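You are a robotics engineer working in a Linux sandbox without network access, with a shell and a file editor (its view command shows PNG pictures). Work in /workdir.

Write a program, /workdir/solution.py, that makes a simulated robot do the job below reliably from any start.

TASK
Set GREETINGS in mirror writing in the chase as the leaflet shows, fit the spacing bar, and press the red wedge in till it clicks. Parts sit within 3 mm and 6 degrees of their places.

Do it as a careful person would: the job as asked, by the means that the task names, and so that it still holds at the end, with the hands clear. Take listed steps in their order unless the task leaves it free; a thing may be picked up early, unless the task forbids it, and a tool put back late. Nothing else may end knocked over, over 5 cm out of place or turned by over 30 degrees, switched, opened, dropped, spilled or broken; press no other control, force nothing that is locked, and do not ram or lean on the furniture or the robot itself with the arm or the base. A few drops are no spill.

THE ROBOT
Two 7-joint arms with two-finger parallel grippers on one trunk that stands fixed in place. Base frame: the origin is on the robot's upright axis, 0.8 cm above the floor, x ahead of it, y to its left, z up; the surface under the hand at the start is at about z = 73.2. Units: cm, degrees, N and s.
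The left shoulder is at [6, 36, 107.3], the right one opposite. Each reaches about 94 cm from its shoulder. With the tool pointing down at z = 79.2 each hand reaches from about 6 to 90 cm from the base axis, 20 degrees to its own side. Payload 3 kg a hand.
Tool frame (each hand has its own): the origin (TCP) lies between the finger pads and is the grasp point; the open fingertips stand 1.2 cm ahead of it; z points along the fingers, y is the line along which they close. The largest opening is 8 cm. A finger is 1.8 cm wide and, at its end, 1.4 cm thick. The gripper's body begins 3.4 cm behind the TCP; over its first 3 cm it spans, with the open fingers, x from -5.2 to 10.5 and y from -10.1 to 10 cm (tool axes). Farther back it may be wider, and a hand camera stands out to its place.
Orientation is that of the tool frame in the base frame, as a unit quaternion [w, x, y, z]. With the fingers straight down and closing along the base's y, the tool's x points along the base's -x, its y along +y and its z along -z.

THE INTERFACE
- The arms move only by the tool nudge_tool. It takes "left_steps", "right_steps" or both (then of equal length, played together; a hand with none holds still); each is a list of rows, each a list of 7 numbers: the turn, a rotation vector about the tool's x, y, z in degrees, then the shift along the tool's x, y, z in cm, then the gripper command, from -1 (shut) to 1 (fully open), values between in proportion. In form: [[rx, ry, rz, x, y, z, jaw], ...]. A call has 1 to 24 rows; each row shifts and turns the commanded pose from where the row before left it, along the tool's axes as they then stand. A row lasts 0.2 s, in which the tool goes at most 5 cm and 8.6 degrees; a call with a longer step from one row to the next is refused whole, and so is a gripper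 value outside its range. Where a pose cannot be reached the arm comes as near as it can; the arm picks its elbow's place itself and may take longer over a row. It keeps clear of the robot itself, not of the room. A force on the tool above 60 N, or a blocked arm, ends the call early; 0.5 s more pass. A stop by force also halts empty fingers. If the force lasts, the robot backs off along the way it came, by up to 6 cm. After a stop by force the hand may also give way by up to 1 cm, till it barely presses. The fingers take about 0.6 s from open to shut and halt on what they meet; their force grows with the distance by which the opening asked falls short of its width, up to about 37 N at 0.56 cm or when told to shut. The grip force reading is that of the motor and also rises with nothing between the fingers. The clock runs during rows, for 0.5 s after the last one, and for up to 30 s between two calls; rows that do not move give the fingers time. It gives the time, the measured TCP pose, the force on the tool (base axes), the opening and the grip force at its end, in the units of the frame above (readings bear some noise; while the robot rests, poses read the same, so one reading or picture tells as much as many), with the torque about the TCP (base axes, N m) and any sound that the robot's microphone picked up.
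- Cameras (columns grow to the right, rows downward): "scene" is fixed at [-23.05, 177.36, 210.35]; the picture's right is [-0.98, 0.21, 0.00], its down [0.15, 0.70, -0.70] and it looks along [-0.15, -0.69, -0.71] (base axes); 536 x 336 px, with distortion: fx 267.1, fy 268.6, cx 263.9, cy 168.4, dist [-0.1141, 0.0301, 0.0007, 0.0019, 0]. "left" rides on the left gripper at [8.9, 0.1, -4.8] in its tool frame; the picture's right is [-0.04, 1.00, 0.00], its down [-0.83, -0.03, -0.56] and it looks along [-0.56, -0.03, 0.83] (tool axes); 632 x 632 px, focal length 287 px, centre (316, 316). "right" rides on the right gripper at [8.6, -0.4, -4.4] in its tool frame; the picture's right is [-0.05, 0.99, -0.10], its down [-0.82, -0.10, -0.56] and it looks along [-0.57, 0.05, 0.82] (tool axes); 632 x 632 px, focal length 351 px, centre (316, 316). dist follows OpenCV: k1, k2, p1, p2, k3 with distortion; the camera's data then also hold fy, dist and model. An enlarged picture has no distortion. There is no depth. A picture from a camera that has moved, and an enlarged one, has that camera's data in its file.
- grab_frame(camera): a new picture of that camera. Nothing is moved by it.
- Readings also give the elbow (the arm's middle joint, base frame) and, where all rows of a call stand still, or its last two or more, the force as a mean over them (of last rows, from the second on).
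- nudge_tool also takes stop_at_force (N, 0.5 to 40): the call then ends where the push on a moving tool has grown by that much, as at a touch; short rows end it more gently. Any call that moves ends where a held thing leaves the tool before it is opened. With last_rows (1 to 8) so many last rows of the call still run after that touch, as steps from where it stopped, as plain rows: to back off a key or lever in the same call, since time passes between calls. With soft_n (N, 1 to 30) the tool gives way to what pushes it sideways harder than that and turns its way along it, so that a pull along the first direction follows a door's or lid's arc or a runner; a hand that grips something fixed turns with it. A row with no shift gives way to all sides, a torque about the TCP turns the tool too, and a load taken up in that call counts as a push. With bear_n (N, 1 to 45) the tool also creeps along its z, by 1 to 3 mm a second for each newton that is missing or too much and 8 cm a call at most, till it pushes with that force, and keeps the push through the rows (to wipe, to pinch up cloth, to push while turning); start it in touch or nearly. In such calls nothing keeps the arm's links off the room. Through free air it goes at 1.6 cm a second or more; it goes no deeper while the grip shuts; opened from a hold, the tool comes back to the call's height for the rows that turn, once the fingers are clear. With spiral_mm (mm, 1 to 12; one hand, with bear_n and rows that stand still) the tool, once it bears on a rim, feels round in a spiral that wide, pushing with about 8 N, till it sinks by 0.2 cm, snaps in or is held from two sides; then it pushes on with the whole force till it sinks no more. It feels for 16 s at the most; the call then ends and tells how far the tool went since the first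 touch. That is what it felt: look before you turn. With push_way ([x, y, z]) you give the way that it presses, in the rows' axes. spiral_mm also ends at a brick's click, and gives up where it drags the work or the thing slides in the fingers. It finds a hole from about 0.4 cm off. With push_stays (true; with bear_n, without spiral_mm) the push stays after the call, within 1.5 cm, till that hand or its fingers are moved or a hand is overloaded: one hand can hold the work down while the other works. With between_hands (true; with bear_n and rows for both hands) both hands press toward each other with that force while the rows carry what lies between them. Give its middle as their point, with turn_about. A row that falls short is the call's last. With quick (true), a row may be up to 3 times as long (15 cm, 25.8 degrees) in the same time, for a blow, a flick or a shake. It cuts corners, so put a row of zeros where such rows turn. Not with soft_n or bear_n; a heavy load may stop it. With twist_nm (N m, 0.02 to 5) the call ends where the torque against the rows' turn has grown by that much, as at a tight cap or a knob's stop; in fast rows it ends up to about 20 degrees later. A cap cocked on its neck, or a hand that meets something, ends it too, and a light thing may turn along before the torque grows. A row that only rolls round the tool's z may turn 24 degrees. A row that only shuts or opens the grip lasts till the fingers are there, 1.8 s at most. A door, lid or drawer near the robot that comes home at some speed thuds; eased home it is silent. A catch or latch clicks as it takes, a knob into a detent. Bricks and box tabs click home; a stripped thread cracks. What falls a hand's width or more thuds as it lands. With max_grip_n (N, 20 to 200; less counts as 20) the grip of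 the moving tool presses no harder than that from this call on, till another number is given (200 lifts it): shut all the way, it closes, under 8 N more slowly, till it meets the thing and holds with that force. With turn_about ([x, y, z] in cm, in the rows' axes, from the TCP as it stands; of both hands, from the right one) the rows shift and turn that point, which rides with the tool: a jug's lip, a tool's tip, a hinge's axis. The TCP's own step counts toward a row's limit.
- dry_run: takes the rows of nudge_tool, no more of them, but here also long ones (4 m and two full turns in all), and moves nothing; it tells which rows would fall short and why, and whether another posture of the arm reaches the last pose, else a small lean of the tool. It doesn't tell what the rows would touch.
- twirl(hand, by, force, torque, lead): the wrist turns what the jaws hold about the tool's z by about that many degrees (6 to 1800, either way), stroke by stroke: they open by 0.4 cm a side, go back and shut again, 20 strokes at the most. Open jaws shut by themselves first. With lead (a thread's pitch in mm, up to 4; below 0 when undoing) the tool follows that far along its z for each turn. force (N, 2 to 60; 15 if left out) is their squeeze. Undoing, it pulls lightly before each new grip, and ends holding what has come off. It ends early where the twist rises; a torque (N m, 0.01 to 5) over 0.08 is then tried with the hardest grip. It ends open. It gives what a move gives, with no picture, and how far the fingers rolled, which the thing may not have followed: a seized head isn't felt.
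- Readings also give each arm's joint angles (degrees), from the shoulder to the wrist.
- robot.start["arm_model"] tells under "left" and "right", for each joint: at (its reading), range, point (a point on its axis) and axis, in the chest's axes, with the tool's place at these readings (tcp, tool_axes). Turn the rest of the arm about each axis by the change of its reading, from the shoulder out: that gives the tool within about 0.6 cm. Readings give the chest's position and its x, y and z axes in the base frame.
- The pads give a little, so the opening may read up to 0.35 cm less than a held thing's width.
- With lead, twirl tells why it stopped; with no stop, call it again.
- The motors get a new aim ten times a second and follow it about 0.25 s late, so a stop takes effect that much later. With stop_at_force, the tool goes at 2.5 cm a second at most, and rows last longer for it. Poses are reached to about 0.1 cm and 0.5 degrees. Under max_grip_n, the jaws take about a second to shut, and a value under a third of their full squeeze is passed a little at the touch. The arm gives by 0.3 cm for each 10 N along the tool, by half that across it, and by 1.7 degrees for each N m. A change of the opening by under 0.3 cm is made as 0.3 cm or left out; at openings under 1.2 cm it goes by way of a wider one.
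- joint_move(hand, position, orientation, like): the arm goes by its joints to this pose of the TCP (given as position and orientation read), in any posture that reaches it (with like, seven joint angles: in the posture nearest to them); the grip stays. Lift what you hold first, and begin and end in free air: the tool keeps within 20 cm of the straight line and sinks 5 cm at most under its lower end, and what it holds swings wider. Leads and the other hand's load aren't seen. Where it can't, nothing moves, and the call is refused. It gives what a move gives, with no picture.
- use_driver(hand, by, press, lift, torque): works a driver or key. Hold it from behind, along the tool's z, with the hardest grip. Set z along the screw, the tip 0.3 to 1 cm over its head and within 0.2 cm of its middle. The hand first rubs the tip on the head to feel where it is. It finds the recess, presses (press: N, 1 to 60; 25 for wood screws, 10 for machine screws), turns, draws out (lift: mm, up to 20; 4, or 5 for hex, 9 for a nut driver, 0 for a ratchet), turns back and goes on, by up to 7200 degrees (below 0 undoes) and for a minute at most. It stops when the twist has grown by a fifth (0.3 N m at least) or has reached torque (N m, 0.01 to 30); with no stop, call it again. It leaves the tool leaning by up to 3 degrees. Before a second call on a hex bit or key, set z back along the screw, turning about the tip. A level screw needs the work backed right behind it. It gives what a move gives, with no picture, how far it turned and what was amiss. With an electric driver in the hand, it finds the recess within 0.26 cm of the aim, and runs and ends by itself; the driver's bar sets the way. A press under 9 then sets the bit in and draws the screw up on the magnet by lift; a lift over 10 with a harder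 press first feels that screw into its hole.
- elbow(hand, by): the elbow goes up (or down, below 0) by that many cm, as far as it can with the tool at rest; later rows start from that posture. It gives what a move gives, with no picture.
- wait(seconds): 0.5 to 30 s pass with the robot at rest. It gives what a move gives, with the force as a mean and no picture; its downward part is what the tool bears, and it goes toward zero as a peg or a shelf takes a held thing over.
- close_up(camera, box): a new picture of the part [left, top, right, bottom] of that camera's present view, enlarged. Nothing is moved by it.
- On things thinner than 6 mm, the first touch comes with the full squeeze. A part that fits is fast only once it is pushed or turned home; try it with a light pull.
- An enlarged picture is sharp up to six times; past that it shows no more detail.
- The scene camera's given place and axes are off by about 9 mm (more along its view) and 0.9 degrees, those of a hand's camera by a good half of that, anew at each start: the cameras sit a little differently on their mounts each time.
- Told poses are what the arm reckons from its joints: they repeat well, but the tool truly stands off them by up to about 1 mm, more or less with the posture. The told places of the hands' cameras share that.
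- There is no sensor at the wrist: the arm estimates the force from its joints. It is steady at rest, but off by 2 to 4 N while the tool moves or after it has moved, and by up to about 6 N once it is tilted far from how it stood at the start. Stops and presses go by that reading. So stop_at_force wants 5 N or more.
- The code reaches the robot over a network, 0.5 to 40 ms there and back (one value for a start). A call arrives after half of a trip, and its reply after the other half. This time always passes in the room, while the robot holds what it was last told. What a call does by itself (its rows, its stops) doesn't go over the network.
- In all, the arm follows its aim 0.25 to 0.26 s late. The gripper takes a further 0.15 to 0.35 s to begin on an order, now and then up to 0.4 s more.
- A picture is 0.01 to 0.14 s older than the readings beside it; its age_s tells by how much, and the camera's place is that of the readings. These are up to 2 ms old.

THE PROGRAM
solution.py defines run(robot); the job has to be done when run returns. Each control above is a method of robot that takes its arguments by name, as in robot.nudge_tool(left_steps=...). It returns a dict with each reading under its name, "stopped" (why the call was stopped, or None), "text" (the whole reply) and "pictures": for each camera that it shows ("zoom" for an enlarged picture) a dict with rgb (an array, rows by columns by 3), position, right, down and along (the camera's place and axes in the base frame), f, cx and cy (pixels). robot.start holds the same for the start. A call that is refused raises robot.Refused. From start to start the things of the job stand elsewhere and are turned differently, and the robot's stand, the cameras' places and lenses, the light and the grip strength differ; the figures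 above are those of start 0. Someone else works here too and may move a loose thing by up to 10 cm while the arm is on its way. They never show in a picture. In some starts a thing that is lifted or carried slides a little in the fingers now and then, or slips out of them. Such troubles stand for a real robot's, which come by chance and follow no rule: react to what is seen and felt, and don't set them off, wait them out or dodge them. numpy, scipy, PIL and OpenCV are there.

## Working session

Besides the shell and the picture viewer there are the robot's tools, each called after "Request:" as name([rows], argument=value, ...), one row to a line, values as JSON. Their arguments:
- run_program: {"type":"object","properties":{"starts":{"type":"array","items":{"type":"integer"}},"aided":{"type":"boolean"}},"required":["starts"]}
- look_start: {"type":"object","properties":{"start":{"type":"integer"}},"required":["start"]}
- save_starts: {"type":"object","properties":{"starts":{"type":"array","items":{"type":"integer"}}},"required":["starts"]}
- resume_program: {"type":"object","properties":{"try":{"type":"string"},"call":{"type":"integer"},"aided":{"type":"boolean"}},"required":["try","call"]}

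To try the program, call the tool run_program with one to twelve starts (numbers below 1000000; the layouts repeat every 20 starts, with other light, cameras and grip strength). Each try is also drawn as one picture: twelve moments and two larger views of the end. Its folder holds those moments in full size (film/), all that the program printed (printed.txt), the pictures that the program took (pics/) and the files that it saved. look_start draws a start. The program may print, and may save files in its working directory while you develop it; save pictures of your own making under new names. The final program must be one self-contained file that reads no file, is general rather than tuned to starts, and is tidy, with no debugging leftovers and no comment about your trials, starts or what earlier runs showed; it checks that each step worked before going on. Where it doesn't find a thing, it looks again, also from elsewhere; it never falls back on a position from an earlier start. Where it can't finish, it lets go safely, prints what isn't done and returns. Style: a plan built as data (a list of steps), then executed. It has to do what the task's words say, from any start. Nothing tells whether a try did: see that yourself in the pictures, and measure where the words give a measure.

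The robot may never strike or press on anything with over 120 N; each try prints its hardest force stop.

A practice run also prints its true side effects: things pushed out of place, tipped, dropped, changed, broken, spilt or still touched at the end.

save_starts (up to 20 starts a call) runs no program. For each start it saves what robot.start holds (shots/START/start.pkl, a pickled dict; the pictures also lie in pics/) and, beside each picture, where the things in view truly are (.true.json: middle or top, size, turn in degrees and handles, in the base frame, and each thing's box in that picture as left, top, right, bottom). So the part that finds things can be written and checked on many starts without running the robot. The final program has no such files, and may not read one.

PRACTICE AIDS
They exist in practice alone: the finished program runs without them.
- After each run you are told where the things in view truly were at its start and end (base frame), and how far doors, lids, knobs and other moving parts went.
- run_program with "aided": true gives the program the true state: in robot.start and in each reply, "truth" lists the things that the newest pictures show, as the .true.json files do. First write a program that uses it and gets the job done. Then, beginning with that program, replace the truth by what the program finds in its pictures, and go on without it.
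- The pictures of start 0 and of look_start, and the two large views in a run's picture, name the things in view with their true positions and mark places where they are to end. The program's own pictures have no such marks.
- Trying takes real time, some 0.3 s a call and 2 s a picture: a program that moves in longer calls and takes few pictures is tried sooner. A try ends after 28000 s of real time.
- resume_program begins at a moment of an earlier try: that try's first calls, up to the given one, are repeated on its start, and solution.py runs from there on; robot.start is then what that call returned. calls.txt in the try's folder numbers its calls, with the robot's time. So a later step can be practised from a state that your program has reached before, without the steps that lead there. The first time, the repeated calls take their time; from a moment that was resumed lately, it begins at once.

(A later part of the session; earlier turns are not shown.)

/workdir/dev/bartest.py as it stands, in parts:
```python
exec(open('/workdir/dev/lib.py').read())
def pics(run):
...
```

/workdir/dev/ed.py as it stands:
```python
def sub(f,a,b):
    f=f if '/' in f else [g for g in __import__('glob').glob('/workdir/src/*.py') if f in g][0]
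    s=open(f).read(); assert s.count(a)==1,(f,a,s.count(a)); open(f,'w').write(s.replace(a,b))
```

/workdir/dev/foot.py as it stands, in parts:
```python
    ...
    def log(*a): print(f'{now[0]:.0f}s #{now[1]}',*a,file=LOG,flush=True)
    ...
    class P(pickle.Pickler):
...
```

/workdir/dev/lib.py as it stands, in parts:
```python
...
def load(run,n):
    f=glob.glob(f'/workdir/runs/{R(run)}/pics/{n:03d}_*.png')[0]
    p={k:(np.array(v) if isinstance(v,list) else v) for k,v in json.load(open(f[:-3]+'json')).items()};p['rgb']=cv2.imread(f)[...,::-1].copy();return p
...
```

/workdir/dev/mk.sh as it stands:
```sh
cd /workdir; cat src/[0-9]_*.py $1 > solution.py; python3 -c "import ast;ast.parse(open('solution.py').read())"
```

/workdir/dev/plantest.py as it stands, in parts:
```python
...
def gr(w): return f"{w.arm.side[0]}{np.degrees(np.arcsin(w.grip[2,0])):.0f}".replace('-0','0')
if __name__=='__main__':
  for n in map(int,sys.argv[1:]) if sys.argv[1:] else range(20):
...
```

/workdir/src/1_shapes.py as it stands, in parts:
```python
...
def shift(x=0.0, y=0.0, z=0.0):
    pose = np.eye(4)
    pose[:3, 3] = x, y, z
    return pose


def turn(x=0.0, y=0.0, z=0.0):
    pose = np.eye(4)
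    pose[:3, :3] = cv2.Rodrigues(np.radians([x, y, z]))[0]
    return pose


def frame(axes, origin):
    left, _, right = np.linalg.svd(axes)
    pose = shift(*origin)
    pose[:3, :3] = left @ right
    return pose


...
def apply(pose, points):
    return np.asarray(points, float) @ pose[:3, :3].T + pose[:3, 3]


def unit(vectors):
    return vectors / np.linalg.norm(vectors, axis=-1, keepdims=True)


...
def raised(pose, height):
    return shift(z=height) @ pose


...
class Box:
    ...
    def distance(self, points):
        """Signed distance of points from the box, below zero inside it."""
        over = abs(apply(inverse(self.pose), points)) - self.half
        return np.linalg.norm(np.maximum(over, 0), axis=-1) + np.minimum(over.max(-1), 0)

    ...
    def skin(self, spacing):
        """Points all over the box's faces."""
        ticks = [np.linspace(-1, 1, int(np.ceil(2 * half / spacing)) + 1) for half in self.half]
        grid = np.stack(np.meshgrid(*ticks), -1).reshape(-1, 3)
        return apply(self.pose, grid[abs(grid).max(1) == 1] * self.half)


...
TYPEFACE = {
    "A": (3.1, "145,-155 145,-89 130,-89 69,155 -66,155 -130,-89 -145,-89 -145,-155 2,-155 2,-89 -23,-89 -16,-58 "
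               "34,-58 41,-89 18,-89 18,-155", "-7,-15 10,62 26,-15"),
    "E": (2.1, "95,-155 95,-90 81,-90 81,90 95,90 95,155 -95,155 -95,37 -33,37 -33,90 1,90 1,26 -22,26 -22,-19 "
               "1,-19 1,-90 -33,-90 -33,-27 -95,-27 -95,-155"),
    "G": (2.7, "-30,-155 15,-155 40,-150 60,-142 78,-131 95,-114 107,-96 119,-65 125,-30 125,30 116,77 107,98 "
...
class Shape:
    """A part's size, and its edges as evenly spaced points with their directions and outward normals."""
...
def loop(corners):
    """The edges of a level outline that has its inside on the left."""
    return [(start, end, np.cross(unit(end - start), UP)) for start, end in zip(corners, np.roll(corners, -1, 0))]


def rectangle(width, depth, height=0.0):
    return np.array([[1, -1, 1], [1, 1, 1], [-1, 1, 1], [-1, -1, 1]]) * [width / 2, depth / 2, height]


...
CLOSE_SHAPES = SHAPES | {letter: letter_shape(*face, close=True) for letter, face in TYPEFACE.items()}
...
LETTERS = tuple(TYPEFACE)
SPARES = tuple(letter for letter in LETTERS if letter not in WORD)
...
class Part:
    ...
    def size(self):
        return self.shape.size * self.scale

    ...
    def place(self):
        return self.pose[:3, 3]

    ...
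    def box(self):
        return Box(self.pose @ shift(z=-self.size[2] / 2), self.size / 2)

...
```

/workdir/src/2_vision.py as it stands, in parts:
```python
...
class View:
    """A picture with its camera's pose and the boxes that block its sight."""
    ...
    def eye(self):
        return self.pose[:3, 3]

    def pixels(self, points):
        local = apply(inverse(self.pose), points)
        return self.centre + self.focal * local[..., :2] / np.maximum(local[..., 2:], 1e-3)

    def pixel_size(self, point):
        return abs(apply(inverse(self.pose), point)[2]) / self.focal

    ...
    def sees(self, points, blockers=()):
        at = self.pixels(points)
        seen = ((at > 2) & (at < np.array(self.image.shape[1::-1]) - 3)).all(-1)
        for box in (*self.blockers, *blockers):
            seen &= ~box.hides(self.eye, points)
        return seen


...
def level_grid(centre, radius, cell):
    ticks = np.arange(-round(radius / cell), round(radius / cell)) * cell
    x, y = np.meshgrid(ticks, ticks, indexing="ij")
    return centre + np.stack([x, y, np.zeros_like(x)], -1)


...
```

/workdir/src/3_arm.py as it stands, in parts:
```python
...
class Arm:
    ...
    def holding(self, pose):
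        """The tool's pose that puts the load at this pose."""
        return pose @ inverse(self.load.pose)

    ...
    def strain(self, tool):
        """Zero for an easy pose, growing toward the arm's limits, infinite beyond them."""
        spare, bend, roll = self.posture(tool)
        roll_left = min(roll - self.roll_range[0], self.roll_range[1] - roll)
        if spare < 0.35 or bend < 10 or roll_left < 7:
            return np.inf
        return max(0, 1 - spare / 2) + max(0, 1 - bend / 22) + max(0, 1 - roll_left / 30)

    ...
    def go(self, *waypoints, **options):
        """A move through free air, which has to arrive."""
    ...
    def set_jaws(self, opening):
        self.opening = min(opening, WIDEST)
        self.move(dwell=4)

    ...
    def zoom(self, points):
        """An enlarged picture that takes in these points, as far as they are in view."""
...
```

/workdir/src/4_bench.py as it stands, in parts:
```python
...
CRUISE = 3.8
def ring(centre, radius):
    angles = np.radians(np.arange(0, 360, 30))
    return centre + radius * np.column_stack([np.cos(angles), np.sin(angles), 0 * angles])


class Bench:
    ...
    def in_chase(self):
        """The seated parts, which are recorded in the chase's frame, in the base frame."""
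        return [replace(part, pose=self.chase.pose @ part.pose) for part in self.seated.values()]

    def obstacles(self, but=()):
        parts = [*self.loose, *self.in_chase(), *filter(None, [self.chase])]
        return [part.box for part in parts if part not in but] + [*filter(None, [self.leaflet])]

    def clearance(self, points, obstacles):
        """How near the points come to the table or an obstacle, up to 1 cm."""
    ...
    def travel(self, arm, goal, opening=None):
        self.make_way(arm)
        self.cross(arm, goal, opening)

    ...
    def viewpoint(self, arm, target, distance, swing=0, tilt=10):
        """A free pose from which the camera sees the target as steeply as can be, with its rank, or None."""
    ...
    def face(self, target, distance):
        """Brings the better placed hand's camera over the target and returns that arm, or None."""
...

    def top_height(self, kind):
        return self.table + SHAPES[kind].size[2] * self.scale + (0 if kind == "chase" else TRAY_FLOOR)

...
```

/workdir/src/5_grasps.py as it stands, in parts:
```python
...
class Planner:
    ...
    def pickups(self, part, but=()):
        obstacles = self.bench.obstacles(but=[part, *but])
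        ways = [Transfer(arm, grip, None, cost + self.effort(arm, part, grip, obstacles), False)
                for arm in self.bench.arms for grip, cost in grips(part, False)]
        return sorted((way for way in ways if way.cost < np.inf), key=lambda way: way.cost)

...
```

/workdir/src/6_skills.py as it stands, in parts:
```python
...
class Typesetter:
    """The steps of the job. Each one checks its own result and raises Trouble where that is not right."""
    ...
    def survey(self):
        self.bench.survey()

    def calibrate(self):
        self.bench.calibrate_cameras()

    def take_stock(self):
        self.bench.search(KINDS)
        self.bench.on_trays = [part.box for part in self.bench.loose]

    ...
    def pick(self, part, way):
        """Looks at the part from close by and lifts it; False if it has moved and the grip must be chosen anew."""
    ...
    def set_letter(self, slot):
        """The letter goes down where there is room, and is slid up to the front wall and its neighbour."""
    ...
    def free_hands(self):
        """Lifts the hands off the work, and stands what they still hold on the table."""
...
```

View /workdir/out/a.png

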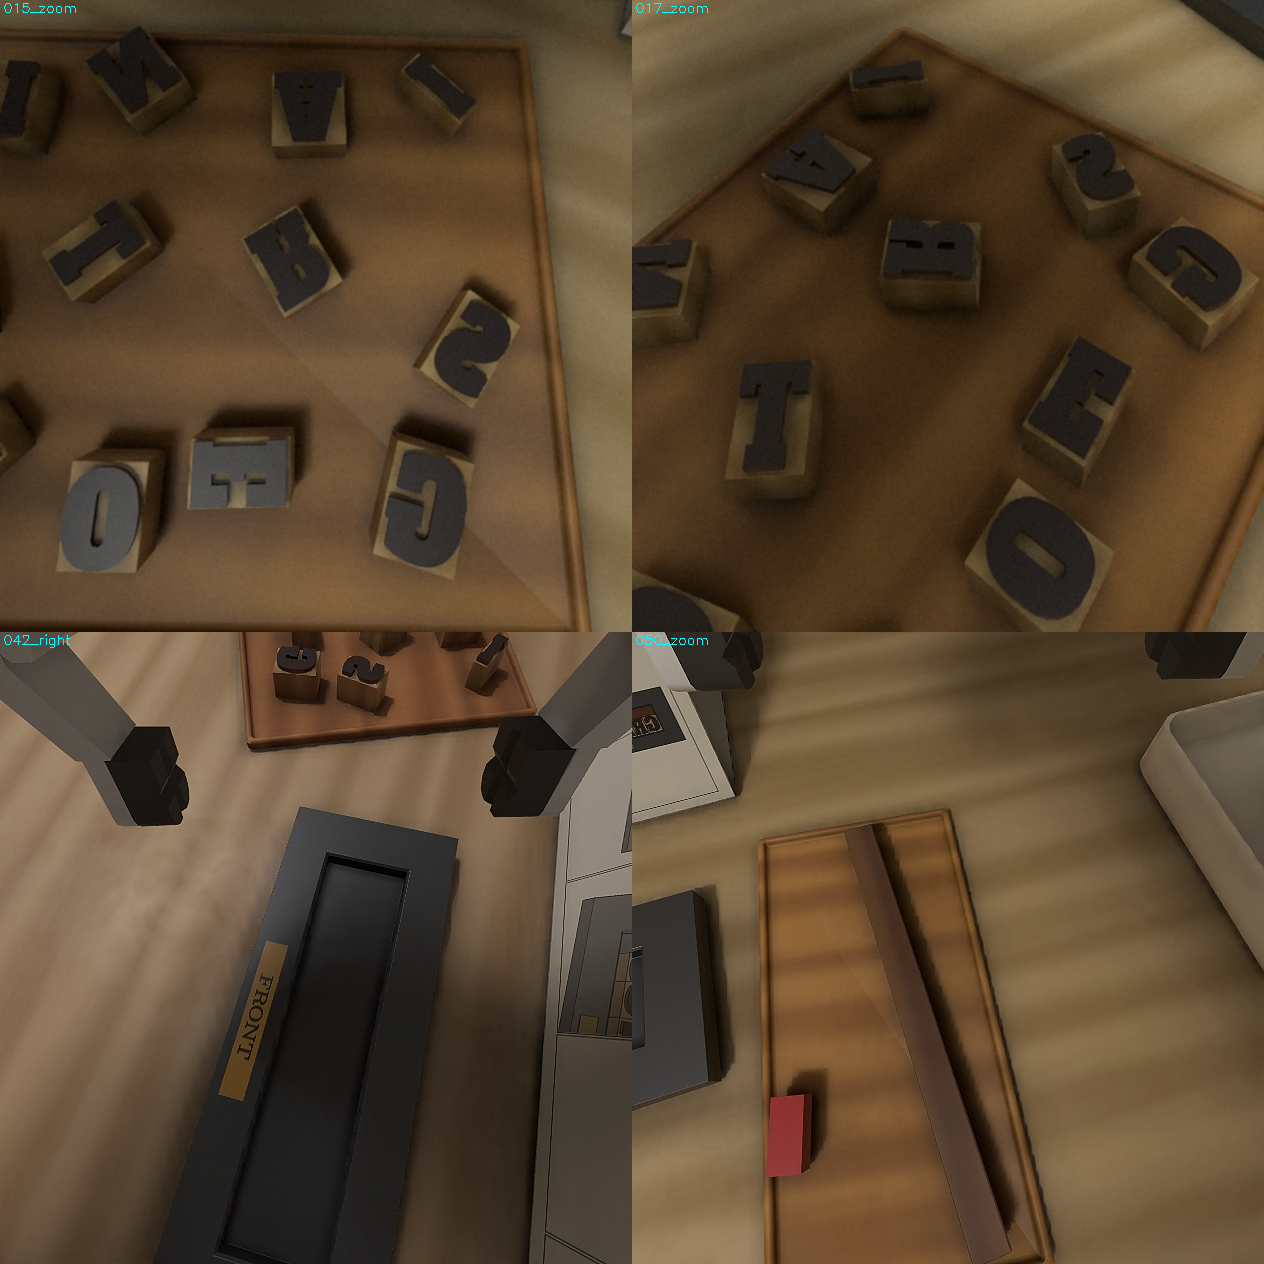

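```bash
cd /workdir && python3 - <<'E'
exec(open('dev/ed.py').read())
sub('4_','''    def top_height(self, kind):
''','''    def look_about(self, centre, radius):
        """Views of a place from above and, at a slant, from all round it."""
        arm = self.face(centre, 23)
        if not arm:
            return []
        views = [arm.zoom(ring(centre, radius))]
        for swing in (-80, 20, 130):
            found = self.viewpoint(arm, centre, 23, -arm.sign * swing, -12)
            if found:
                self.travel(arm, found[1])
                views.append(arm.zoom(ring(centre, radius)))
        return views

    def top_height(self, kind):
''')
E
cat > dev/dropdata.py <<'E'


import pickle
def run(robot):
    t=Typesetter(robot);b=t.bench
    TR=[None]
    for n in ('grab_frame','close_up'):
        def hook(n=n):
            f=getattr(robot,n)
            def g(**k):
                d=f(**k);TR[0]=d.get('truth');return d
            setattr(robot,n,g)
        hook()
    t.survey();t.calibrate();t.take_stock()
    print([a.roll_range for a in b.arms])
    rng=np.random.default_rng(int(abs(b.chase.place[0])*1e5))
    for s in range(rng.integers(0,4)): t.set_letter(s)
    parts=[p for p in b.loose if p.kind!='bar'];rng.shuffle(parts)
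    parts.sort(key=lambda p:p.kind not in('I','wedge'))
    used=[];k=0;junk=[]
    for p in parts:
        if p.kind in SPARES or p not in b.loose or any(np.linalg.norm((u-p.place)[:2])<6 for u in used): continue
        try:
            ways=t.planner.pickups(p)
            if not ways or not t.pick(p,ways[0]): continue
            arm=ways[0].arm
            for _ in range(3000):
                if rng.random()<.35:
                    o=rng.choice([q for q in b.loose if q.kind in LETTERS]);a=rng.uniform(0,7);xy=o.place[:2]+rng.uniform(1.2,2.4)*np.array([np.cos(a),np.sin(a)])
                else:
                    xy=apply(b.chase.pose,[rng.uniform(-12,14),rng.choice([-6,-2.3,2.3])+rng.uniform(-.4,.4),0])[:2]
                pose=shift(*xy,b.table+CRUISE+p.size[2])@turn(z=rng.uniform(0,360))
                tool=arm.holding(pose)
                if arm.strain(tool)<.3 and all(np.linalg.norm(u[:2]-xy)>7 for u in used) and b.clearance(apply(tool,arm.skin(8)),b.obstacles())>.5: break
            b.travel(arm,tool)
            arm.load=None;arm.set_jaws(arm.width+1.5);arm.go(raised(arm.aim,4))
            used.append(pose[:3,3])
            centre=np.array([*xy+rng.uniform(-2,2,2),b.table+2])
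            views=b.look_about(centre,9)
            ts=[x for x in TR[0] if x['name']==f'letter {p.kind.lower()} block' or p.kind in x['name'] and len(p.kind)>1]
            tr=min(ts,key=lambda x:np.linalg.norm(x['centre'][:2]-xy))
            for v in views: v.image=(v.image-6).astype(np.uint8)
            pickle.dump(dict(kind=p.kind,scale=b.scale,table=b.table,centre=centre,truth=tr,chase=b.chase.pose,known=[(q.kind,q.pose,q.scale) for q in b.loose+b.in_chase()],views=[(v.pose,v.focal,v.centre,v.image,[(x.pose,x.half) for x in v.blockers]) for v in views]),open(f'drop{k}.pkl','wb'));k+=1
            print(p.kind,len(views),tr['tilt'],round(tr['centre'][2]-b.table,1),round(np.linalg.norm(tr['centre'][:2]-xy),1),end=' | ')
        except Trouble as e:
            print('T',e);t.free_hands()
E
sh dev/mk.sh dev/dropdata.py
```

```text
(no output)
```

Request:
run_program(starts=[56,57,58,59,60,61], aided=true)

```text
start 56: the program ran to its end; ended at 367 s after 221 calls; force stops 0; side effects: none; picture: runs/018_start56/film.png
truly, at the start (base frame, cm): type chase middle [67.9, -20.6, 74.4], turned -83.0 degrees; letter g block middle [56.1, 0.4, 75.0], turned 58.0 degrees; letter r block middle [63.2, 10.0, 75.0], turned 167.0 degrees; letter e block middle [62.7, 1.0, 75.0], turned -74.0 degrees; letter e block middle [57.9, 6.0, 75.0], turned -174.0 degrees; letter t block middle [63.8, 5.0, 75.0], turned 111.0 degrees; letter i block middle [69.5, -0.8, 75.0], turned 0.0 degrees; letter n block middle [70.5, 11.1, 75.0], turned -20.0 degrees; letter g block middle [64.9, 15.4, 75.0], turned 148.0 degrees; letter s block middle [55.8, 15.1, 75.0], turned -143.0 degrees; spacing bar middle [71.1, -47.9, 74.9], turned -162.0 degrees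; red wedge middle [64.4, -45.7, 74.9], turned -69.0 degrees; letter o block middle [57.1, 10.5, 75.1], turned -91.0 degrees; type tray middle [63.8, 7.7, 73.9], turned -91.0 degrees; letter l block middle [70.6, 15.8, 75.0], turned -93.0 degrees; letter a block middle [70.5, 4.9, 75.0], turned 92.0 degrees
truly, at the end (base frame, cm): type chase middle [67.9, -20.6, 74.4], turned -83.0 degrees; letter g block middle [68.1, -30.3, 75.4], turned -83.0 degrees; letter r block middle [67.8, -27.8, 75.4], turned -83.0 degrees; letter e block middle [62.7, 1.0, 75.0], turned -74.0 degrees; letter e block middle [67.6, -25.6, 75.4], turned -83.0 degrees; letter t block middle [71.6, -33.4, 76.4], turned 148.0 degrees; letter i block middle [57.9, 7.4, 75.0], turned -100.0 degrees; letter n block middle [68.9, 16.8, 75.5], turned 114.0 degrees; letter g block middle [64.8, 15.4, 75.0], turned 148.0 degrees; letter s block middle [55.4, -11.8, 74.6], turned -163.0 degrees; spacing bar middle [71.1, -47.9, 74.9], turned -162.0 degrees; red wedge middle [65.9, -14.4, 75.0], turned -92.0 degrees; letter a block middle [70.5, 4.9, 75.0], turned 92.0 degrees; type tray middle [63.8, 7.7, 73.9], turned -91.0 degrees; letter o block middle [57.1, 10.5, 75.1], turned -91.0 degrees; type leaflet middle [92.4, -18.4, 86.8], turned -84.0 degrees
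[array([-119.,  209.]), array([-209.,  119.])]
wedge 4 90 1.5 3.3 | I 4 0 1.5 1.3 | N 4 90 2.0 2.1 | T 4 0 2.9 0.0 | S 4 180 1.1 5.8 |

start 57: the program ran to its end; ended at 305 s after 169 calls; force stops 0; side effects: none; picture: runs/018_start57/film.png
truly, at the start (base frame, cm): type chase middle [63.3, -10.2, 74.8], turned -96.0 degrees; letter g block middle [72.6, 25.9, 75.4], turned 12.0 degrees; letter r block middle [58.4, 17.9, 75.4], turned -150.0 degrees; letter e block middle [66.7, 28.2, 75.4], turned 59.0 degrees; letter e block middle [63.6, 32.2, 75.4], turned -92.0 degrees; letter t block middle [65.0, 18.8, 75.4], turned -93.0 degrees; letter i block middle [71.2, 13.9, 75.4], turned -116.0 degrees; letter n block middle [60.9, 22.7, 75.4], turned 49.0 degrees; letter g block middle [69.0, 33.6, 75.4], turned 127.0 degrees; letter s block middle [66.1, 23.1, 75.4], turned -117.0 degrees; spacing bar middle [62.9, -37.8, 75.2], turned 172.0 degrees; red wedge middle [63.1, -32.7, 75.3], turned -125.0 degrees; letter o block middle [60.6, 28.9, 75.5], turned -102.0 degrees; type tray middle [66.7, 24.9, 74.3], turned -102.0 degrees; furniture tray middle [64.1, -35.8, 74.3], turned -94.0 degrees; letter a block middle [72.9, 20.8, 75.5], turned 81.0 degrees
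truly, at the end (base frame, cm): type chase middle [63.3, -10.2, 74.8], turned -96.0 degrees; letter g block middle [72.6, 25.9, 75.4], turned 12.0 degrees; letter r block middle [52.8, -21.9, 75.1], turned 31.0 degrees; letter e block middle [66.7, 28.2, 75.4], turned 59.0 degrees; letter e block middle [65.8, 34.4, 75.4], turned -38.0 degrees; letter t block middle [68.9, 22.8, 75.4], turned 157.0 degrees; letter i block middle [62.9, -13.9, 75.2], turned -167.0 degrees; letter n block middle [55.2, 0.1, 75.5], turned 62.0 degrees; letter g block middle [69.4, 33.5, 75.4], turned 130.0 degrees; letter s block middle [65.9, 23.2, 75.4], turned -112.0 degrees; spacing bar middle [62.9, -37.8, 75.2], turned 172.0 degrees; red wedge middle [64.5, -3.7, 75.4], turned 4.0 degrees; furniture tray middle [64.1, -35.8, 74.3], turned -94.0 degrees; letter o block middle [60.6, 28.9, 75.5], turned -102.0 degrees; type tray middle [66.7, 24.9, 74.3], turned -102.0 degrees; type leaflet middle [90.1, -7.8, 87.2], turned -91.0 degrees
[array([-119.,  209.]), array([-209.,  119.])]
I 4 90 1.4 2.3 | wedge 4 90 1.6 2.2 | E 4 0 1.6 4.7 | T 4 90 1.6 2.5 | T the fingers met something beside the G
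N 4 90 1.7 4.2 | R 4 90 1.3 3.7 |

start 58: the program ran to its end; ended at 405 s after 231 calls; force stops 0; side effects: none; picture: runs/018_start58/film.png
truly, at the start (base frame, cm): type chase middle [65.7, -22.7, 75.6], turned -87.0 degrees; letter g block middle [75.0, 13.6, 76.2], turned -8.0 degrees; letter r block middle [69.5, 15.8, 76.2], turned -37.0 degrees; letter e block middle [62.3, 10.1, 76.2], turned -22.0 degrees; letter e block middle [64.5, 20.2, 76.2], turned -147.0 degrees; letter t block middle [70.6, 7.4, 76.2], turned -160.0 degrees; letter i block middle [75.7, 0.2, 76.2], turned -73.0 degrees; letter n block middle [69.1, 21.9, 76.2], turned 23.0 degrees; letter g block middle [62.3, 4.3, 76.2], turned -30.0 degrees; letter s block middle [68.3, 3.3, 76.2], turned 81.0 degrees; spacing bar middle [66.9, -49.2, 76.1], turned -160.0 degrees; red wedge middle [65.5, -45.5, 76.1], turned 98.0 degrees; letter o block middle [63.5, 15.5, 76.2], turned -95.0 degrees; type tray middle [70.0, 11.9, 75.1], turned -95.0 degrees; letter l block middle [77.5, 20.5, 76.3], turned -97.0 degrees; letter a block middle [76.5, 8.3, 76.2], turned 88.0 degrees
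truly, at the end (base frame, cm): type chase middle [65.7, -22.7, 75.6], turned -87.0 degrees; letter g block middle [75.0, 13.6, 76.2], turned -9.0 degrees; letter r block middle [65.2, -29.7, 76.6], turned -87.0 degrees; letter e block middle [62.5, 15.7, 78.3], turned -127.0 degrees; letter e block middle [64.5, 20.2, 76.2], turned -147.0 degrees; letter t block middle [65.1, -29.5, 78.8], turned 73.0 degrees; letter i block middle [62.5, -12.8, 77.5], turned 9.0 degrees; letter n block middle [79.5, 16.4, 76.4], turned 144.0 degrees; letter g block middle [65.4, -32.2, 76.6], turned -87.0 degrees; letter s block middle [65.6, -19.1, 77.1], turned -72.0 degrees; spacing bar middle [66.9, -49.2, 76.1], turned -160.0 degrees; red wedge middle [57.3, -35.9, 75.5], turned 19.0 degrees; type leaflet middle [94.4, -22.7, 88.0], turned -91.0 degrees; furniture tray middle [67.5, -47.6, 75.1], turned -75.0 degrees; letter a block middle [76.4, 8.2, 76.2], turned 88.0 degrees; type tray middle [70.0, 11.9, 75.1], turned -95.0 degrees
[array([-119.,  209.]), array([-209.,  119.])]
I 4 0 2.8 0.1 | wedge 4 90 0.8 3.2 | T 4 0 4.1 0.9 | E 4 0 3.6 0.2 | N 4 173 1.7 6.9 | S 4 90 2.4 2.4 |

start 59: the program ran to its end; ended at 298 s after 164 calls; force stops 0; side effects: none; picture: runs/018_start59/film.png
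truly, at the start (base frame, cm): type chase middle [63.1, -19.3, 75.3], turned -65.0 degrees; letter g block middle [77.4, 18.2, 76.0], turned -34.0 degrees; letter r block middle [72.3, 21.0, 76.0], turned -87.0 degrees; letter e block middle [74.1, 5.6, 76.0], turned 21.0 degrees; letter e block middle [70.7, 11.7, 76.0], turned -155.0 degrees; letter t block middle [66.4, 22.3, 76.0], turned -115.0 degrees; letter i block middle [80.5, 6.9, 76.0], turned -119.0 degrees; letter n block middle [64.6, 4.9, 76.0], turned 120.0 degrees; letter g block middle [66.1, 9.7, 76.0], turned -105.0 degrees; letter s block middle [71.1, 16.3, 76.0], turned 94.0 degrees; spacing bar middle [59.7, -46.4, 75.8], turned 156.0 degrees; red wedge middle [60.9, -39.9, 75.9], turned -8.0 degrees; letter o block middle [65.5, 16.6, 76.0], turned -88.0 degrees; type tray middle [72.7, 14.0, 74.8], turned -88.0 degrees; letter l block middle [79.6, 22.4, 75.9], turned -90.0 degrees; letter a block middle [79.9, 11.5, 76.0], turned 95.0 degrees
truly, at the end (base frame, cm): type chase middle [63.1, -19.3, 75.3], turned -65.0 degrees; letter g block middle [77.4, 18.2, 76.0], turned -34.0 degrees; letter r block middle [72.3, 21.0, 76.0], turned -87.0 degrees; letter e block middle [76.0, 13.0, 75.9], turned -122.0 degrees; letter e block middle [70.7, 11.7, 76.0], turned -155.0 degrees; letter t block middle [79.7, 24.0, 76.0], turned 85.0 degrees; letter i block middle [58.2, -10.8, 76.8], turned -96.0 degrees; letter n block middle [66.1, -30.6, 77.4], turned -56.0 degrees; letter g block middle [66.2, 8.9, 76.0], turned -6.0 degrees; letter s block middle [71.1, 16.4, 76.0], turned 95.0 degrees; spacing bar middle [59.7, -46.4, 75.8], turned 156.0 degrees; red wedge middle [63.1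, -19.1, 76.0], turned 19.0 degrees; letter o block middle [65.5, 16.6, 76.0], turned -88.0 degrees; type tray middle [72.7, 14.0, 74.8], turned -89.0 degrees; letter a block middle [80.0, 11.4, 76.0], turned 92.0 degrees; letter l block middle [79.5, 21.8, 75.9], turned -96.0 degrees
[array([-119.,  209.]), array([-209.,  119.])]
I 4 19 2.4 1.6 | wedge 4 90 1.6 2.5 | N 4 0 3.0 0.1 | E 4 90 1.5 3.6 | T 4 90 1.6 0.5 | G 4 180 1.6 5.8 |

start 60: the program ran to its end; ended at 281 s after 145 calls; force stops 0; side effects: none; picture: runs/018_start60/film.png
truly, at the start (base frame, cm): type chase middle [67.6, -14.5, 74.1], turned -91.0 degrees; letter g block middle [72.4, 20.9, 74.8], turned 16.0 degrees; letter r block middle [66.1, 11.3, 74.8], turned 167.0 degrees; letter e block middle [70.4, 10.6, 74.8], turned -125.0 degrees; letter e block middle [67.9, 27.9, 74.8], turned 16.0 degrees; letter t block middle [67.2, 15.9, 74.8], turned 69.0 degrees; letter i block middle [78.9, 8.0, 74.8], turned 20.0 degrees; letter n block middle [75.3, 24.8, 74.8], turned 144.0 degrees; letter g block middle [80.5, 20.8, 74.8], turned 114.0 degrees; letter s block middle [72.5, 15.0, 74.8], turned -13.0 degrees; spacing bar middle [68.1, -43.7, 74.6], turned -12.0 degrees; red wedge middle [68.5, -38.1, 74.6], turned 109.0 degrees; letter o block middle [66.8, 22.6, 74.9], turned -102.0 degrees; type tray middle [73.1, 18.6, 73.6], turned -102.0 degrees; letter l block middle [81.6, 25.1, 74.7], turned -104.0 degrees; letter a block middle [79.5, 14.6, 74.8], turned 81.0 degrees
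truly, at the end (base frame, cm): type chase middle [67.6, -14.5, 74.1], turned -91.0 degrees; letter g block middle [79.2, 23.0, 74.9], turned 119.0 degrees; letter r block middle [66.1, 10.3, 74.8], turned 170.0 degrees; letter e block middle [70.4, 10.6, 74.8], turned -125.0 degrees; letter e block middle [54.5, -4.8, 74.3], turned 110.0 degrees; letter t block middle [67.2, 16.1, 74.8], turned 66.0 degrees; letter i block middle [66.2, 13.6, 75.3], turned 155.0 degrees; letter n block middle [68.2, -7.7, 75.4], turned -1.0 degrees; letter g block middle [80.6, 20.5, 74.8], turned 118.0 degrees; letter s block middle [72.5, 15.0, 74.8], turned -13.0 degrees; spacing bar middle [68.1, -43.7, 74.6], turned -12.0 degrees; red wedge middle [57.6, -10.5, 74.0], turned 143.0 degrees; letter a block middle [79.5, 14.5, 74.8], turned 82.0 degrees; type tray middle [73.1, 18.5, 73.6], turned -101.0 degrees; letter o block middle [66.8, 22.6, 74.9], turned -101.0 degrees; type leaflet middle [96.1, -17.4, 86.5], turned -96.0 degrees
[array([-119.,  209.]), array([-209.,  119.])]
I 4 48 3.3 0.6 | wedge 4 90 0.7 5.2 | N 4 90 2.1 1.6 | G 4 90 1.6 1.2 | E 4 180 1.0 7.5 |

start 61: the program ran to its end; ended at 447 s after 259 calls; force stops 0; side effects: none; picture: runs/018_start61/film.png
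truly, at the start (base frame, cm): type chase middle [73.9, -14.0, 74.3], turned -79.0 degrees; letter g block middle [70.0, 29.7, 75.0], turned 177.0 degrees; letter r block middle [74.4, 9.9, 75.0], turned -173.0 degrees; letter e block middle [70.5, 22.5, 75.0], turned -61.0 degrees; letter e block middle [75.7, 16.4, 75.0], turned -71.0 degrees; letter t block middle [62.7, 27.6, 75.0], turned -128.0 degrees; letter i block middle [71.0, -38.1, 74.9], turned 143.0 degrees; letter n block middle [81.5, 25.2, 75.0], turned -20.0 degrees; letter g block middle [67.8, 10.2, 75.0], turned 73.0 degrees; letter s block middle [66.7, 15.8, 75.0], turned -43.0 degrees; spacing bar middle [76.1, -43.1, 74.7], turned -175.0 degrees; red wedge middle [81.4, 12.0, 74.8], turned 167.0 degrees; letter o block middle [66.0, 21.1, 75.0], turned -73.0 degrees; furniture tray middle [75.1, -41.5, 73.8], turned -80.0 degrees; type tray middle [73.8, 20.3, 73.9], turned -73.0 degrees; letter l block middle [78.2, 31.0, 75.0], turned -75.0 degrees
truly, at the end (base frame, cm): type chase middle [73.9, -14.0, 74.3], turned -79.0 degrees; letter g block middle [70.1, 29.6, 75.0], turned 177.0 degrees; letter r block middle [74.3, -20.8, 75.3], turned -79.0 degrees; letter e block middle [73.6, -4.3, 75.8], turned -180.0 degrees; letter e block middle [73.9, -18.7, 75.3], turned -79.0 degrees; letter t block middle [62.6, 27.5, 75.0], turned -130.0 degrees; letter i block middle [76.4, -16.8, 75.4], turned 11.0 degrees; letter n block middle [66.7, 29.0, 75.4], turned -58.0 degrees; letter g block middle [74.8, -23.2, 75.3], turned -79.0 degrees; letter s block middle [77.3, 38.4, 74.5], turned -24.0 degrees; spacing bar middle [76.1, -43.1, 74.7], turned -175.0 degrees; red wedge middle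 [67.5, -13.6, 74.4], turned 2.0 degrees; type leaflet middle [100.2, -11.4, 86.7], turned -89.0 degrees; letter a block middle [81.7, 19.5, 75.0], turned 110.0 degrees; type tray middle [73.8, 20.3, 73.9], turned -73.0 degrees; letter o block middle [66.0, 21.1, 75.0], turned -73.0 degrees
[array([-119.,  209.]), array([-209.,  119.])]
wedge 4 0 1.0 2.5 | I 4 105 2.0 1.2 | N 4 90 2.0 2.9 | T the left hand fell short of its pose
S 4 90 1.1 6.4 | E 4 23 2.4 0.7 |
```

```bash
cd /workdir && cat >> dev/lib.py <<'E'
def drop(f):
    d=pickle.load(open(f,'rb'));vs=[]
    for pose,focal,centre,image,bl in d['views']:
        v=View.__new__(View);v.pose=v.told=pose;v.focal=focal;v.centre=centre;v.image=image.astype(np.float32)+6;v.blockers=[Box(*b) for b in bl];vs.append(v)
    d['views']=vs;d['known']=[Part(*k) for k in d['known']];d['chase']=Part('chase',d['chase'],d['scale']);return d
def crop(v,c,r=3.2,size=210,parts=()):
    u=v.pixels(np.array(c,float));h=r/v.pixel_size(np.array(c,float));k=size/2/h
    M=np.array([[-k,0,size/2+k*u[0]],[0,-k,size/2+k*u[1]]])
    im=cv2.warpAffine(v.image-6,M,(size,size),flags=cv2.INTER_CUBIC)
    im=np.ascontiguousarray((255*(np.clip(im,0,255)/255)**.7).astype(np.uint8)[...,::-1])
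    for p in parts:
        for q,s in zip(v.pixels(p.outline),v.sees(p.outline,[p.core])):
            if s: cv2.circle(im,tuple(np.round(M@[*q,1]).astype(int).tolist()),0,(0,255,0),-1)
    return im
E
python3 - <<'E'
exec(open('dev/lib.py').read())
rows=[]
for f in ['56/drop0','56/drop2','56/drop4','57/drop0','58/drop1','57/drop5','60/drop1','60/drop0','57/drop1','60/drop4']:
    d=drop(f'runs/018_start{f}.pkl');rows.append(np.hstack([crop(v,d['truth']['centre'],size=190) for v in d['views']]))
cv2.imwrite('out/a.png',np.hstack([np.vstack(rows[:5]),np.vstack(rows[5:])]))
print([np.round(unit(v.eye-d['centre']),2) for v in d['views']])
E
```

```text
[array([-0.17, -0.1 ,  0.98]), array([-0.36,  0.41,  0.84]), array([-0.35, -0.43,  0.83]), array([ 0.52, -0.18,  0.84])]
```

View /workdir/out/a.png

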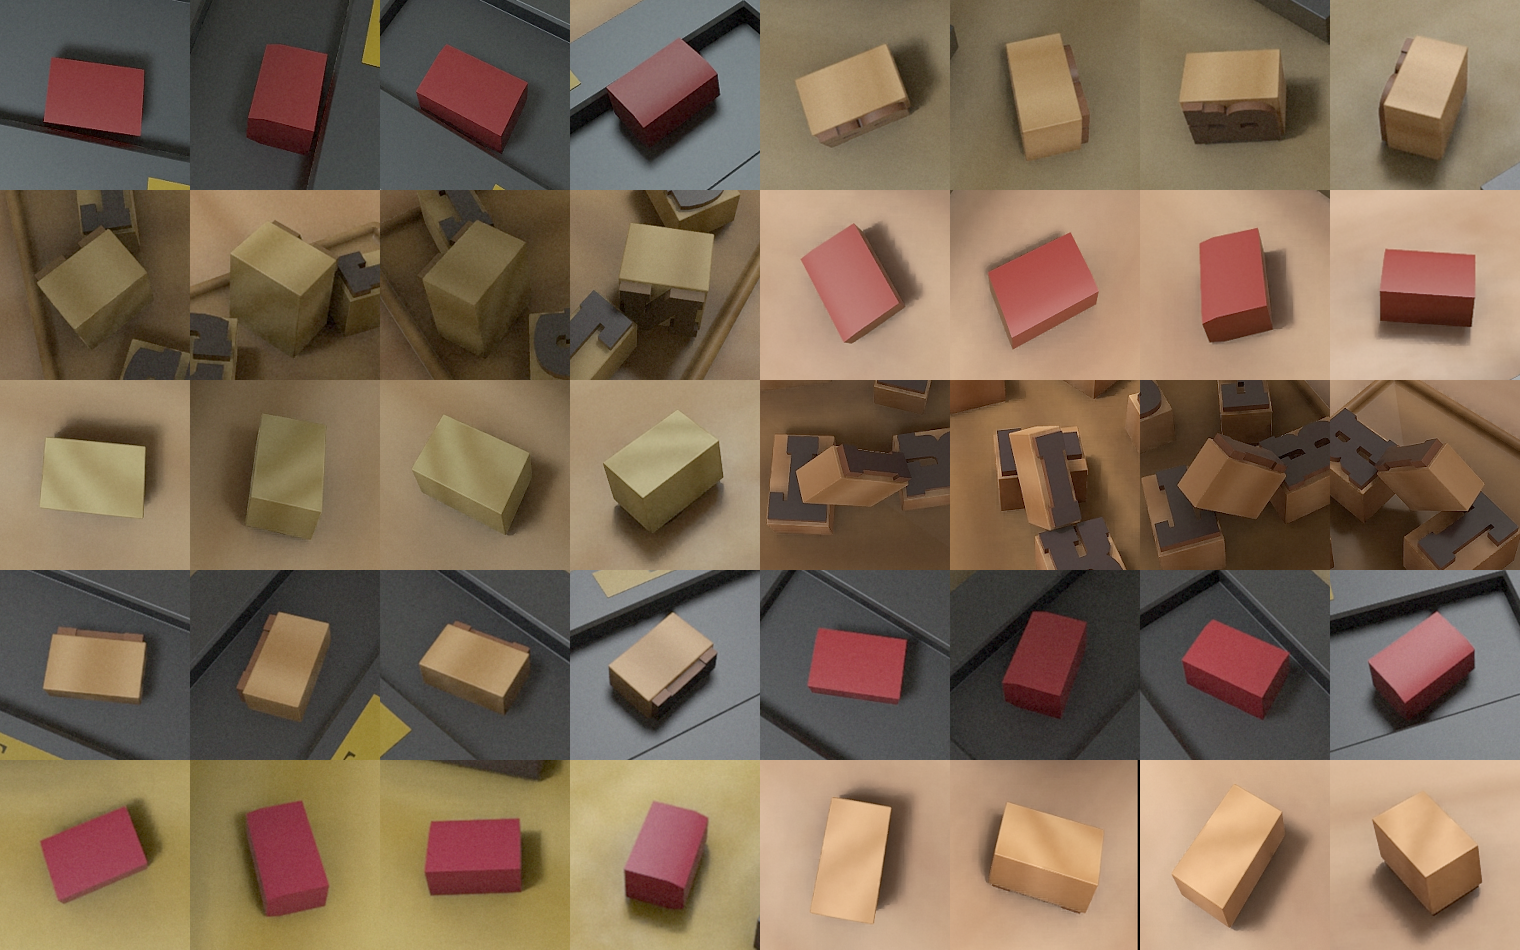

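```bash
cd /workdir && cp -r src src_v17 && cat > dev/fallen_proto.py <<'E'
exec(open('/workdir/dev/lib.py').read())
def prism(*levels):
    rings=[rectangle(*l) for l in levels]
    e=loop(rings[0])+loop(rings[-1])
    for a,b in zip(rings,rings[1:]): e+=[(p,q,np.sign(p)*[0,1,0]) for p,q in zip(a,b)]
    return e
def solid(kind,relief=.35,taper=(.15,.6),ty=0):
    if kind=='wedge': return Shape((1.6,3.2,2.1),prism((1.6,3.2,0),(1.6,3.2,taper[1]-2.1),(1.6-2*taper[0],3.2-2*ty,-2.1)),None,.12)
    w,*outlines=TYPEFACE[kind];edges=[]
    for outline in outlines: edges += loop(np.array([(*corner.split(","), 0) for corner in outline.split()], float) / 100)
    return Shape((w,3.4,2.35),edges+prism((w,3.4,-relief),(w,3.4,-2.35)),None,.12)
for k in (*LETTERS,'wedge'): CLOSE_SHAPES[k]=solid(k)
def edge_map(view,centre,cell,boxes):
    zoom=view.pixel_size(centre)/cell
    small=np.log(cv2.resize(view.image,None,fx=zoom,fy=zoom,interpolation=cv2.INTER_AREA))
    field=((cv2.Sobel(small,-1,1,0)+1j*cv2.Sobel(small,-1,0,1))**2).sum(-1)/64
    field/=abs(field)+0.05**2
    return ndimage.gaussian_filter(field,1.6).astype(np.complex64),zoom
def boxes_seen(views,size,centre,radius,floor):
    shape=Shape(size,prism((*size[:2],size[2]/2),(*size[:2],-size[2]/2)),None,1.0,3)
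    turns=np.array([(turn(z=yaw)@turn(x=a)@turn(y=b))[:3,:3] for yaw in range(0,360,15) for a in (0,22,45,67,90) for b in np.arange(0,180 if a<90 else 1,22.5)])
    points,tangents=(np.einsum('oij,mj->omi',turns,x) for x in (shape.points,shape.tangents))
    sides=np.sign(shape.points)*np.isclose(abs(shape.points),size/2)
    maps=[edge_map(v,centre,.12,()) for v in views]
    cube=np.array(list(itertools.product(np.arange(-1.25,1.5,.5),np.arange(-1.25,1.5,.5),np.arange(-1.7,2,.6))))
    found=[]
    for tile in level_grid(np.array([*centre[:2]+1.5,floor+2.5]),radius,3).reshape(-1,3):
        if np.linalg.norm((tile-centre)[:2])>radius: continue
        score=0
        for view,(field,zoom) in zip(views,maps):
            at=view.pixels(tile+points)
            along=(view.pixels(tile+points+.1*tangents)-at)@[1,1j]
            facing=(sides*((view.eye-tile)@turns)[:,None]>0).any(-1)
            stencil=(-(along/abs(along)).conj()**2*facing/facing.sum(1,keepdims=True)).astype(np.complex64)
            stride=[1,field.shape[1]]
            index=(np.round(view.pixels(tile+cube)*zoom)@stride).astype(np.int32)[:,None,None]+(np.round((at-view.pixels(tile))*zoom)@stride).astype(np.int32)
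            score=score+np.einsum('pom,om->po',field.take(index,mode='clip'),stencil).real
        p,o=np.unravel_index(score.argmax(),score.shape)
        found.append((score.max()/len(views),frame(turns[o],tile+cube[p])))
    return sorted(found,key=lambda e:-e[0])
CUBE=[frame(m,(0,0,0)) for m in Rotation.create_group('O').as_matrix()]
if __name__=='__main__':
  out={}
  for f in sorted(glob.glob('/workdir/runs/018*/drop*.pkl')):
    d=drop(f);t0=time.time();P=Part(d['kind'],np.eye(4),d['scale'],True)
    size=P.size-[0,0,.35*(d['kind'] in LETTERS)]
    c=boxes_seen(d['views'],size,d['centre'],9,d['table'])
    c=[e for e in c if all(k.box.distance(e[1][:3,3])>-.3 for k in d['known'])]
    out[f]=c
    print(f[-12:-4],d['kind'],d['truth']['tilt'],f'{time.time()-t0:.0f}s',[(round(float(s),2),round(float(np.linalg.norm(p[:3,3]-d['truth']['centre'])),1)) for s,p in c[:4]],flush=True)
  pickle.dump(out,open('/tmp/cands.pkl','wb'))
E
timeout 570 python3 dev/fallen_proto.py
```

```text
56/drop0 wedge 90 4s [(0.38, 0.3), (0.31, 3.2), (0.29, 0.7), (0.28, 6.3)]
56/drop1 I 0 3s [(0.33, 3.3), (0.32, 0.3), (0.25, 0.5), (0.23, 4.9)]
56/drop2 N 90 3s [(0.31, 0.0), (0.29, 0.8), (0.27, 3.2), (0.25, 0.8)]
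56/drop3 T 0 3s [(0.33, 0.4), (0.29, 3.6), (0.26, 6.2), (0.26, 3.0)]
56/drop4 S 180 3s [(0.37, 11.7), (0.36, 11.0), (0.35, 10.7), (0.34, 0.8)]
57/drop0 I 90 3s [(0.41, 0.3), (0.29, 1.2), (0.29, 3.6), (0.28, 5.5)]
57/drop1 wedge 90 3s [(0.39, 0.6), (0.33, 0.6), (0.28, 5.7), (0.27, 2.8)]
57/drop2 E 0 3s [(0.34, 6.2), (0.3, 6.3), (0.26, 10.3), (0.24, 10.2)]
57/drop3 T 90 3s [(0.34, 7.6), (0.32, 0.6), (0.3, 0.3), (0.29, 0.3)]
57/drop4 N 90 3s [(0.41, 0.5), (0.37, 10.0), (0.27, 6.1), (0.26, 8.7)]
57/drop5 R 90 3s [(0.36, 0.2), (0.32, 9.6), (0.29, 9.8), (0.28, 10.9)]
58/drop0 I 0 3s [(0.33, 0.3), (0.3, 3.7), (0.29, 4.8), (0.26, 0.4)]
58/drop1 wedge 90 3s [(0.35, 0.4), (0.31, 8.8), (0.29, 10.3), (0.29, 10.0)]
58/drop2 T 0 4s [(0.39, 10.6), (0.3, 0.5), (0.29, 7.1), (0.28, 10.9)]
58/drop3 E 0 4s [(0.32, 0.4), (0.23, 5.2), (0.22, 6.1), (0.22, 2.2)]
58/drop4 N 173 3s [(0.3, 8.7), (0.29, 9.2), (0.28, 4.6), (0.27, 0.3)]
58/drop5 S 90 3s [(0.37, 0.3), (0.29, 7.5), (0.29, 5.2), (0.27, 5.2)]
59/drop0 I 19 3s [(0.33, 0.5), (0.31, 2.4), (0.29, 6.2), (0.26, 5.0)]
59/drop1 wedge 90 3s [(0.37, 0.4), (0.26, 5.9), (0.25, 9.0), (0.25, 4.8)]
59/drop2 N 0 3s [(0.38, 0.5), (0.28, 7.2), (0.27, 1.6), (0.24, 4.5)]
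59/drop3 E 90 3s [(0.35, 0.2), (0.31, 0.6), (0.27, 1.1), (0.27, 5.4)]
59/drop4 T 90 3s [(0.34, 1.8), (0.29, 12.3), (0.29, 8.5), (0.28, 8.9)]
59/drop5 G 180 3s [(0.35, 0.4), (0.29, 10.6), (0.25, 11.7), (0.25, 1.7)]
60/drop0 I 48 3s [(0.34, 0.1), (0.29, 6.1), (0.28, 6.2), (0.26, 5.3)]
60/drop1 wedge 90 3s [(0.39, 0.2), (0.28, 0.7), (0.25, 6.7), (0.25, 8.8)]
60/drop2 N 90 3s [(0.39, 0.3), (0.37, 1.2), (0.32, 0.2), (0.29, 7.2)]
60/drop3 G 90 3s [(0.32, 0.5), (0.28, 3.8), (0.25, 7.6), (0.24, 9.7)]
60/drop4 E 180 3s [(0.35, 0.4), (0.33, 6.8), (0.27, 13.3), (0.27, 14.0)]
61/drop0 wedge 0 3s [(0.36, 0.2), (0.27, 11.0), (0.24, 9.7), (0.24, 9.0)]
61/drop1 I 105 4s [(0.43, 0.6), (0.4, 3.5), (0.37, 4.8), (0.27, 7.2)]
61/drop2 N 90 3s [(0.4, 0.2), (0.32, 1.5), (0.27, 6.0), (0.24, 3.7)]
61/drop3 S 90 4s [(0.34, 0.4), (0.27, 4.7), (0.26, 0.9), (0.24, 4.7)]
61/drop4 E 23 3s [(0.42, 0.4), (0.33, 0.9), (0.31, 7.9), (0.31, 6.7)]
```

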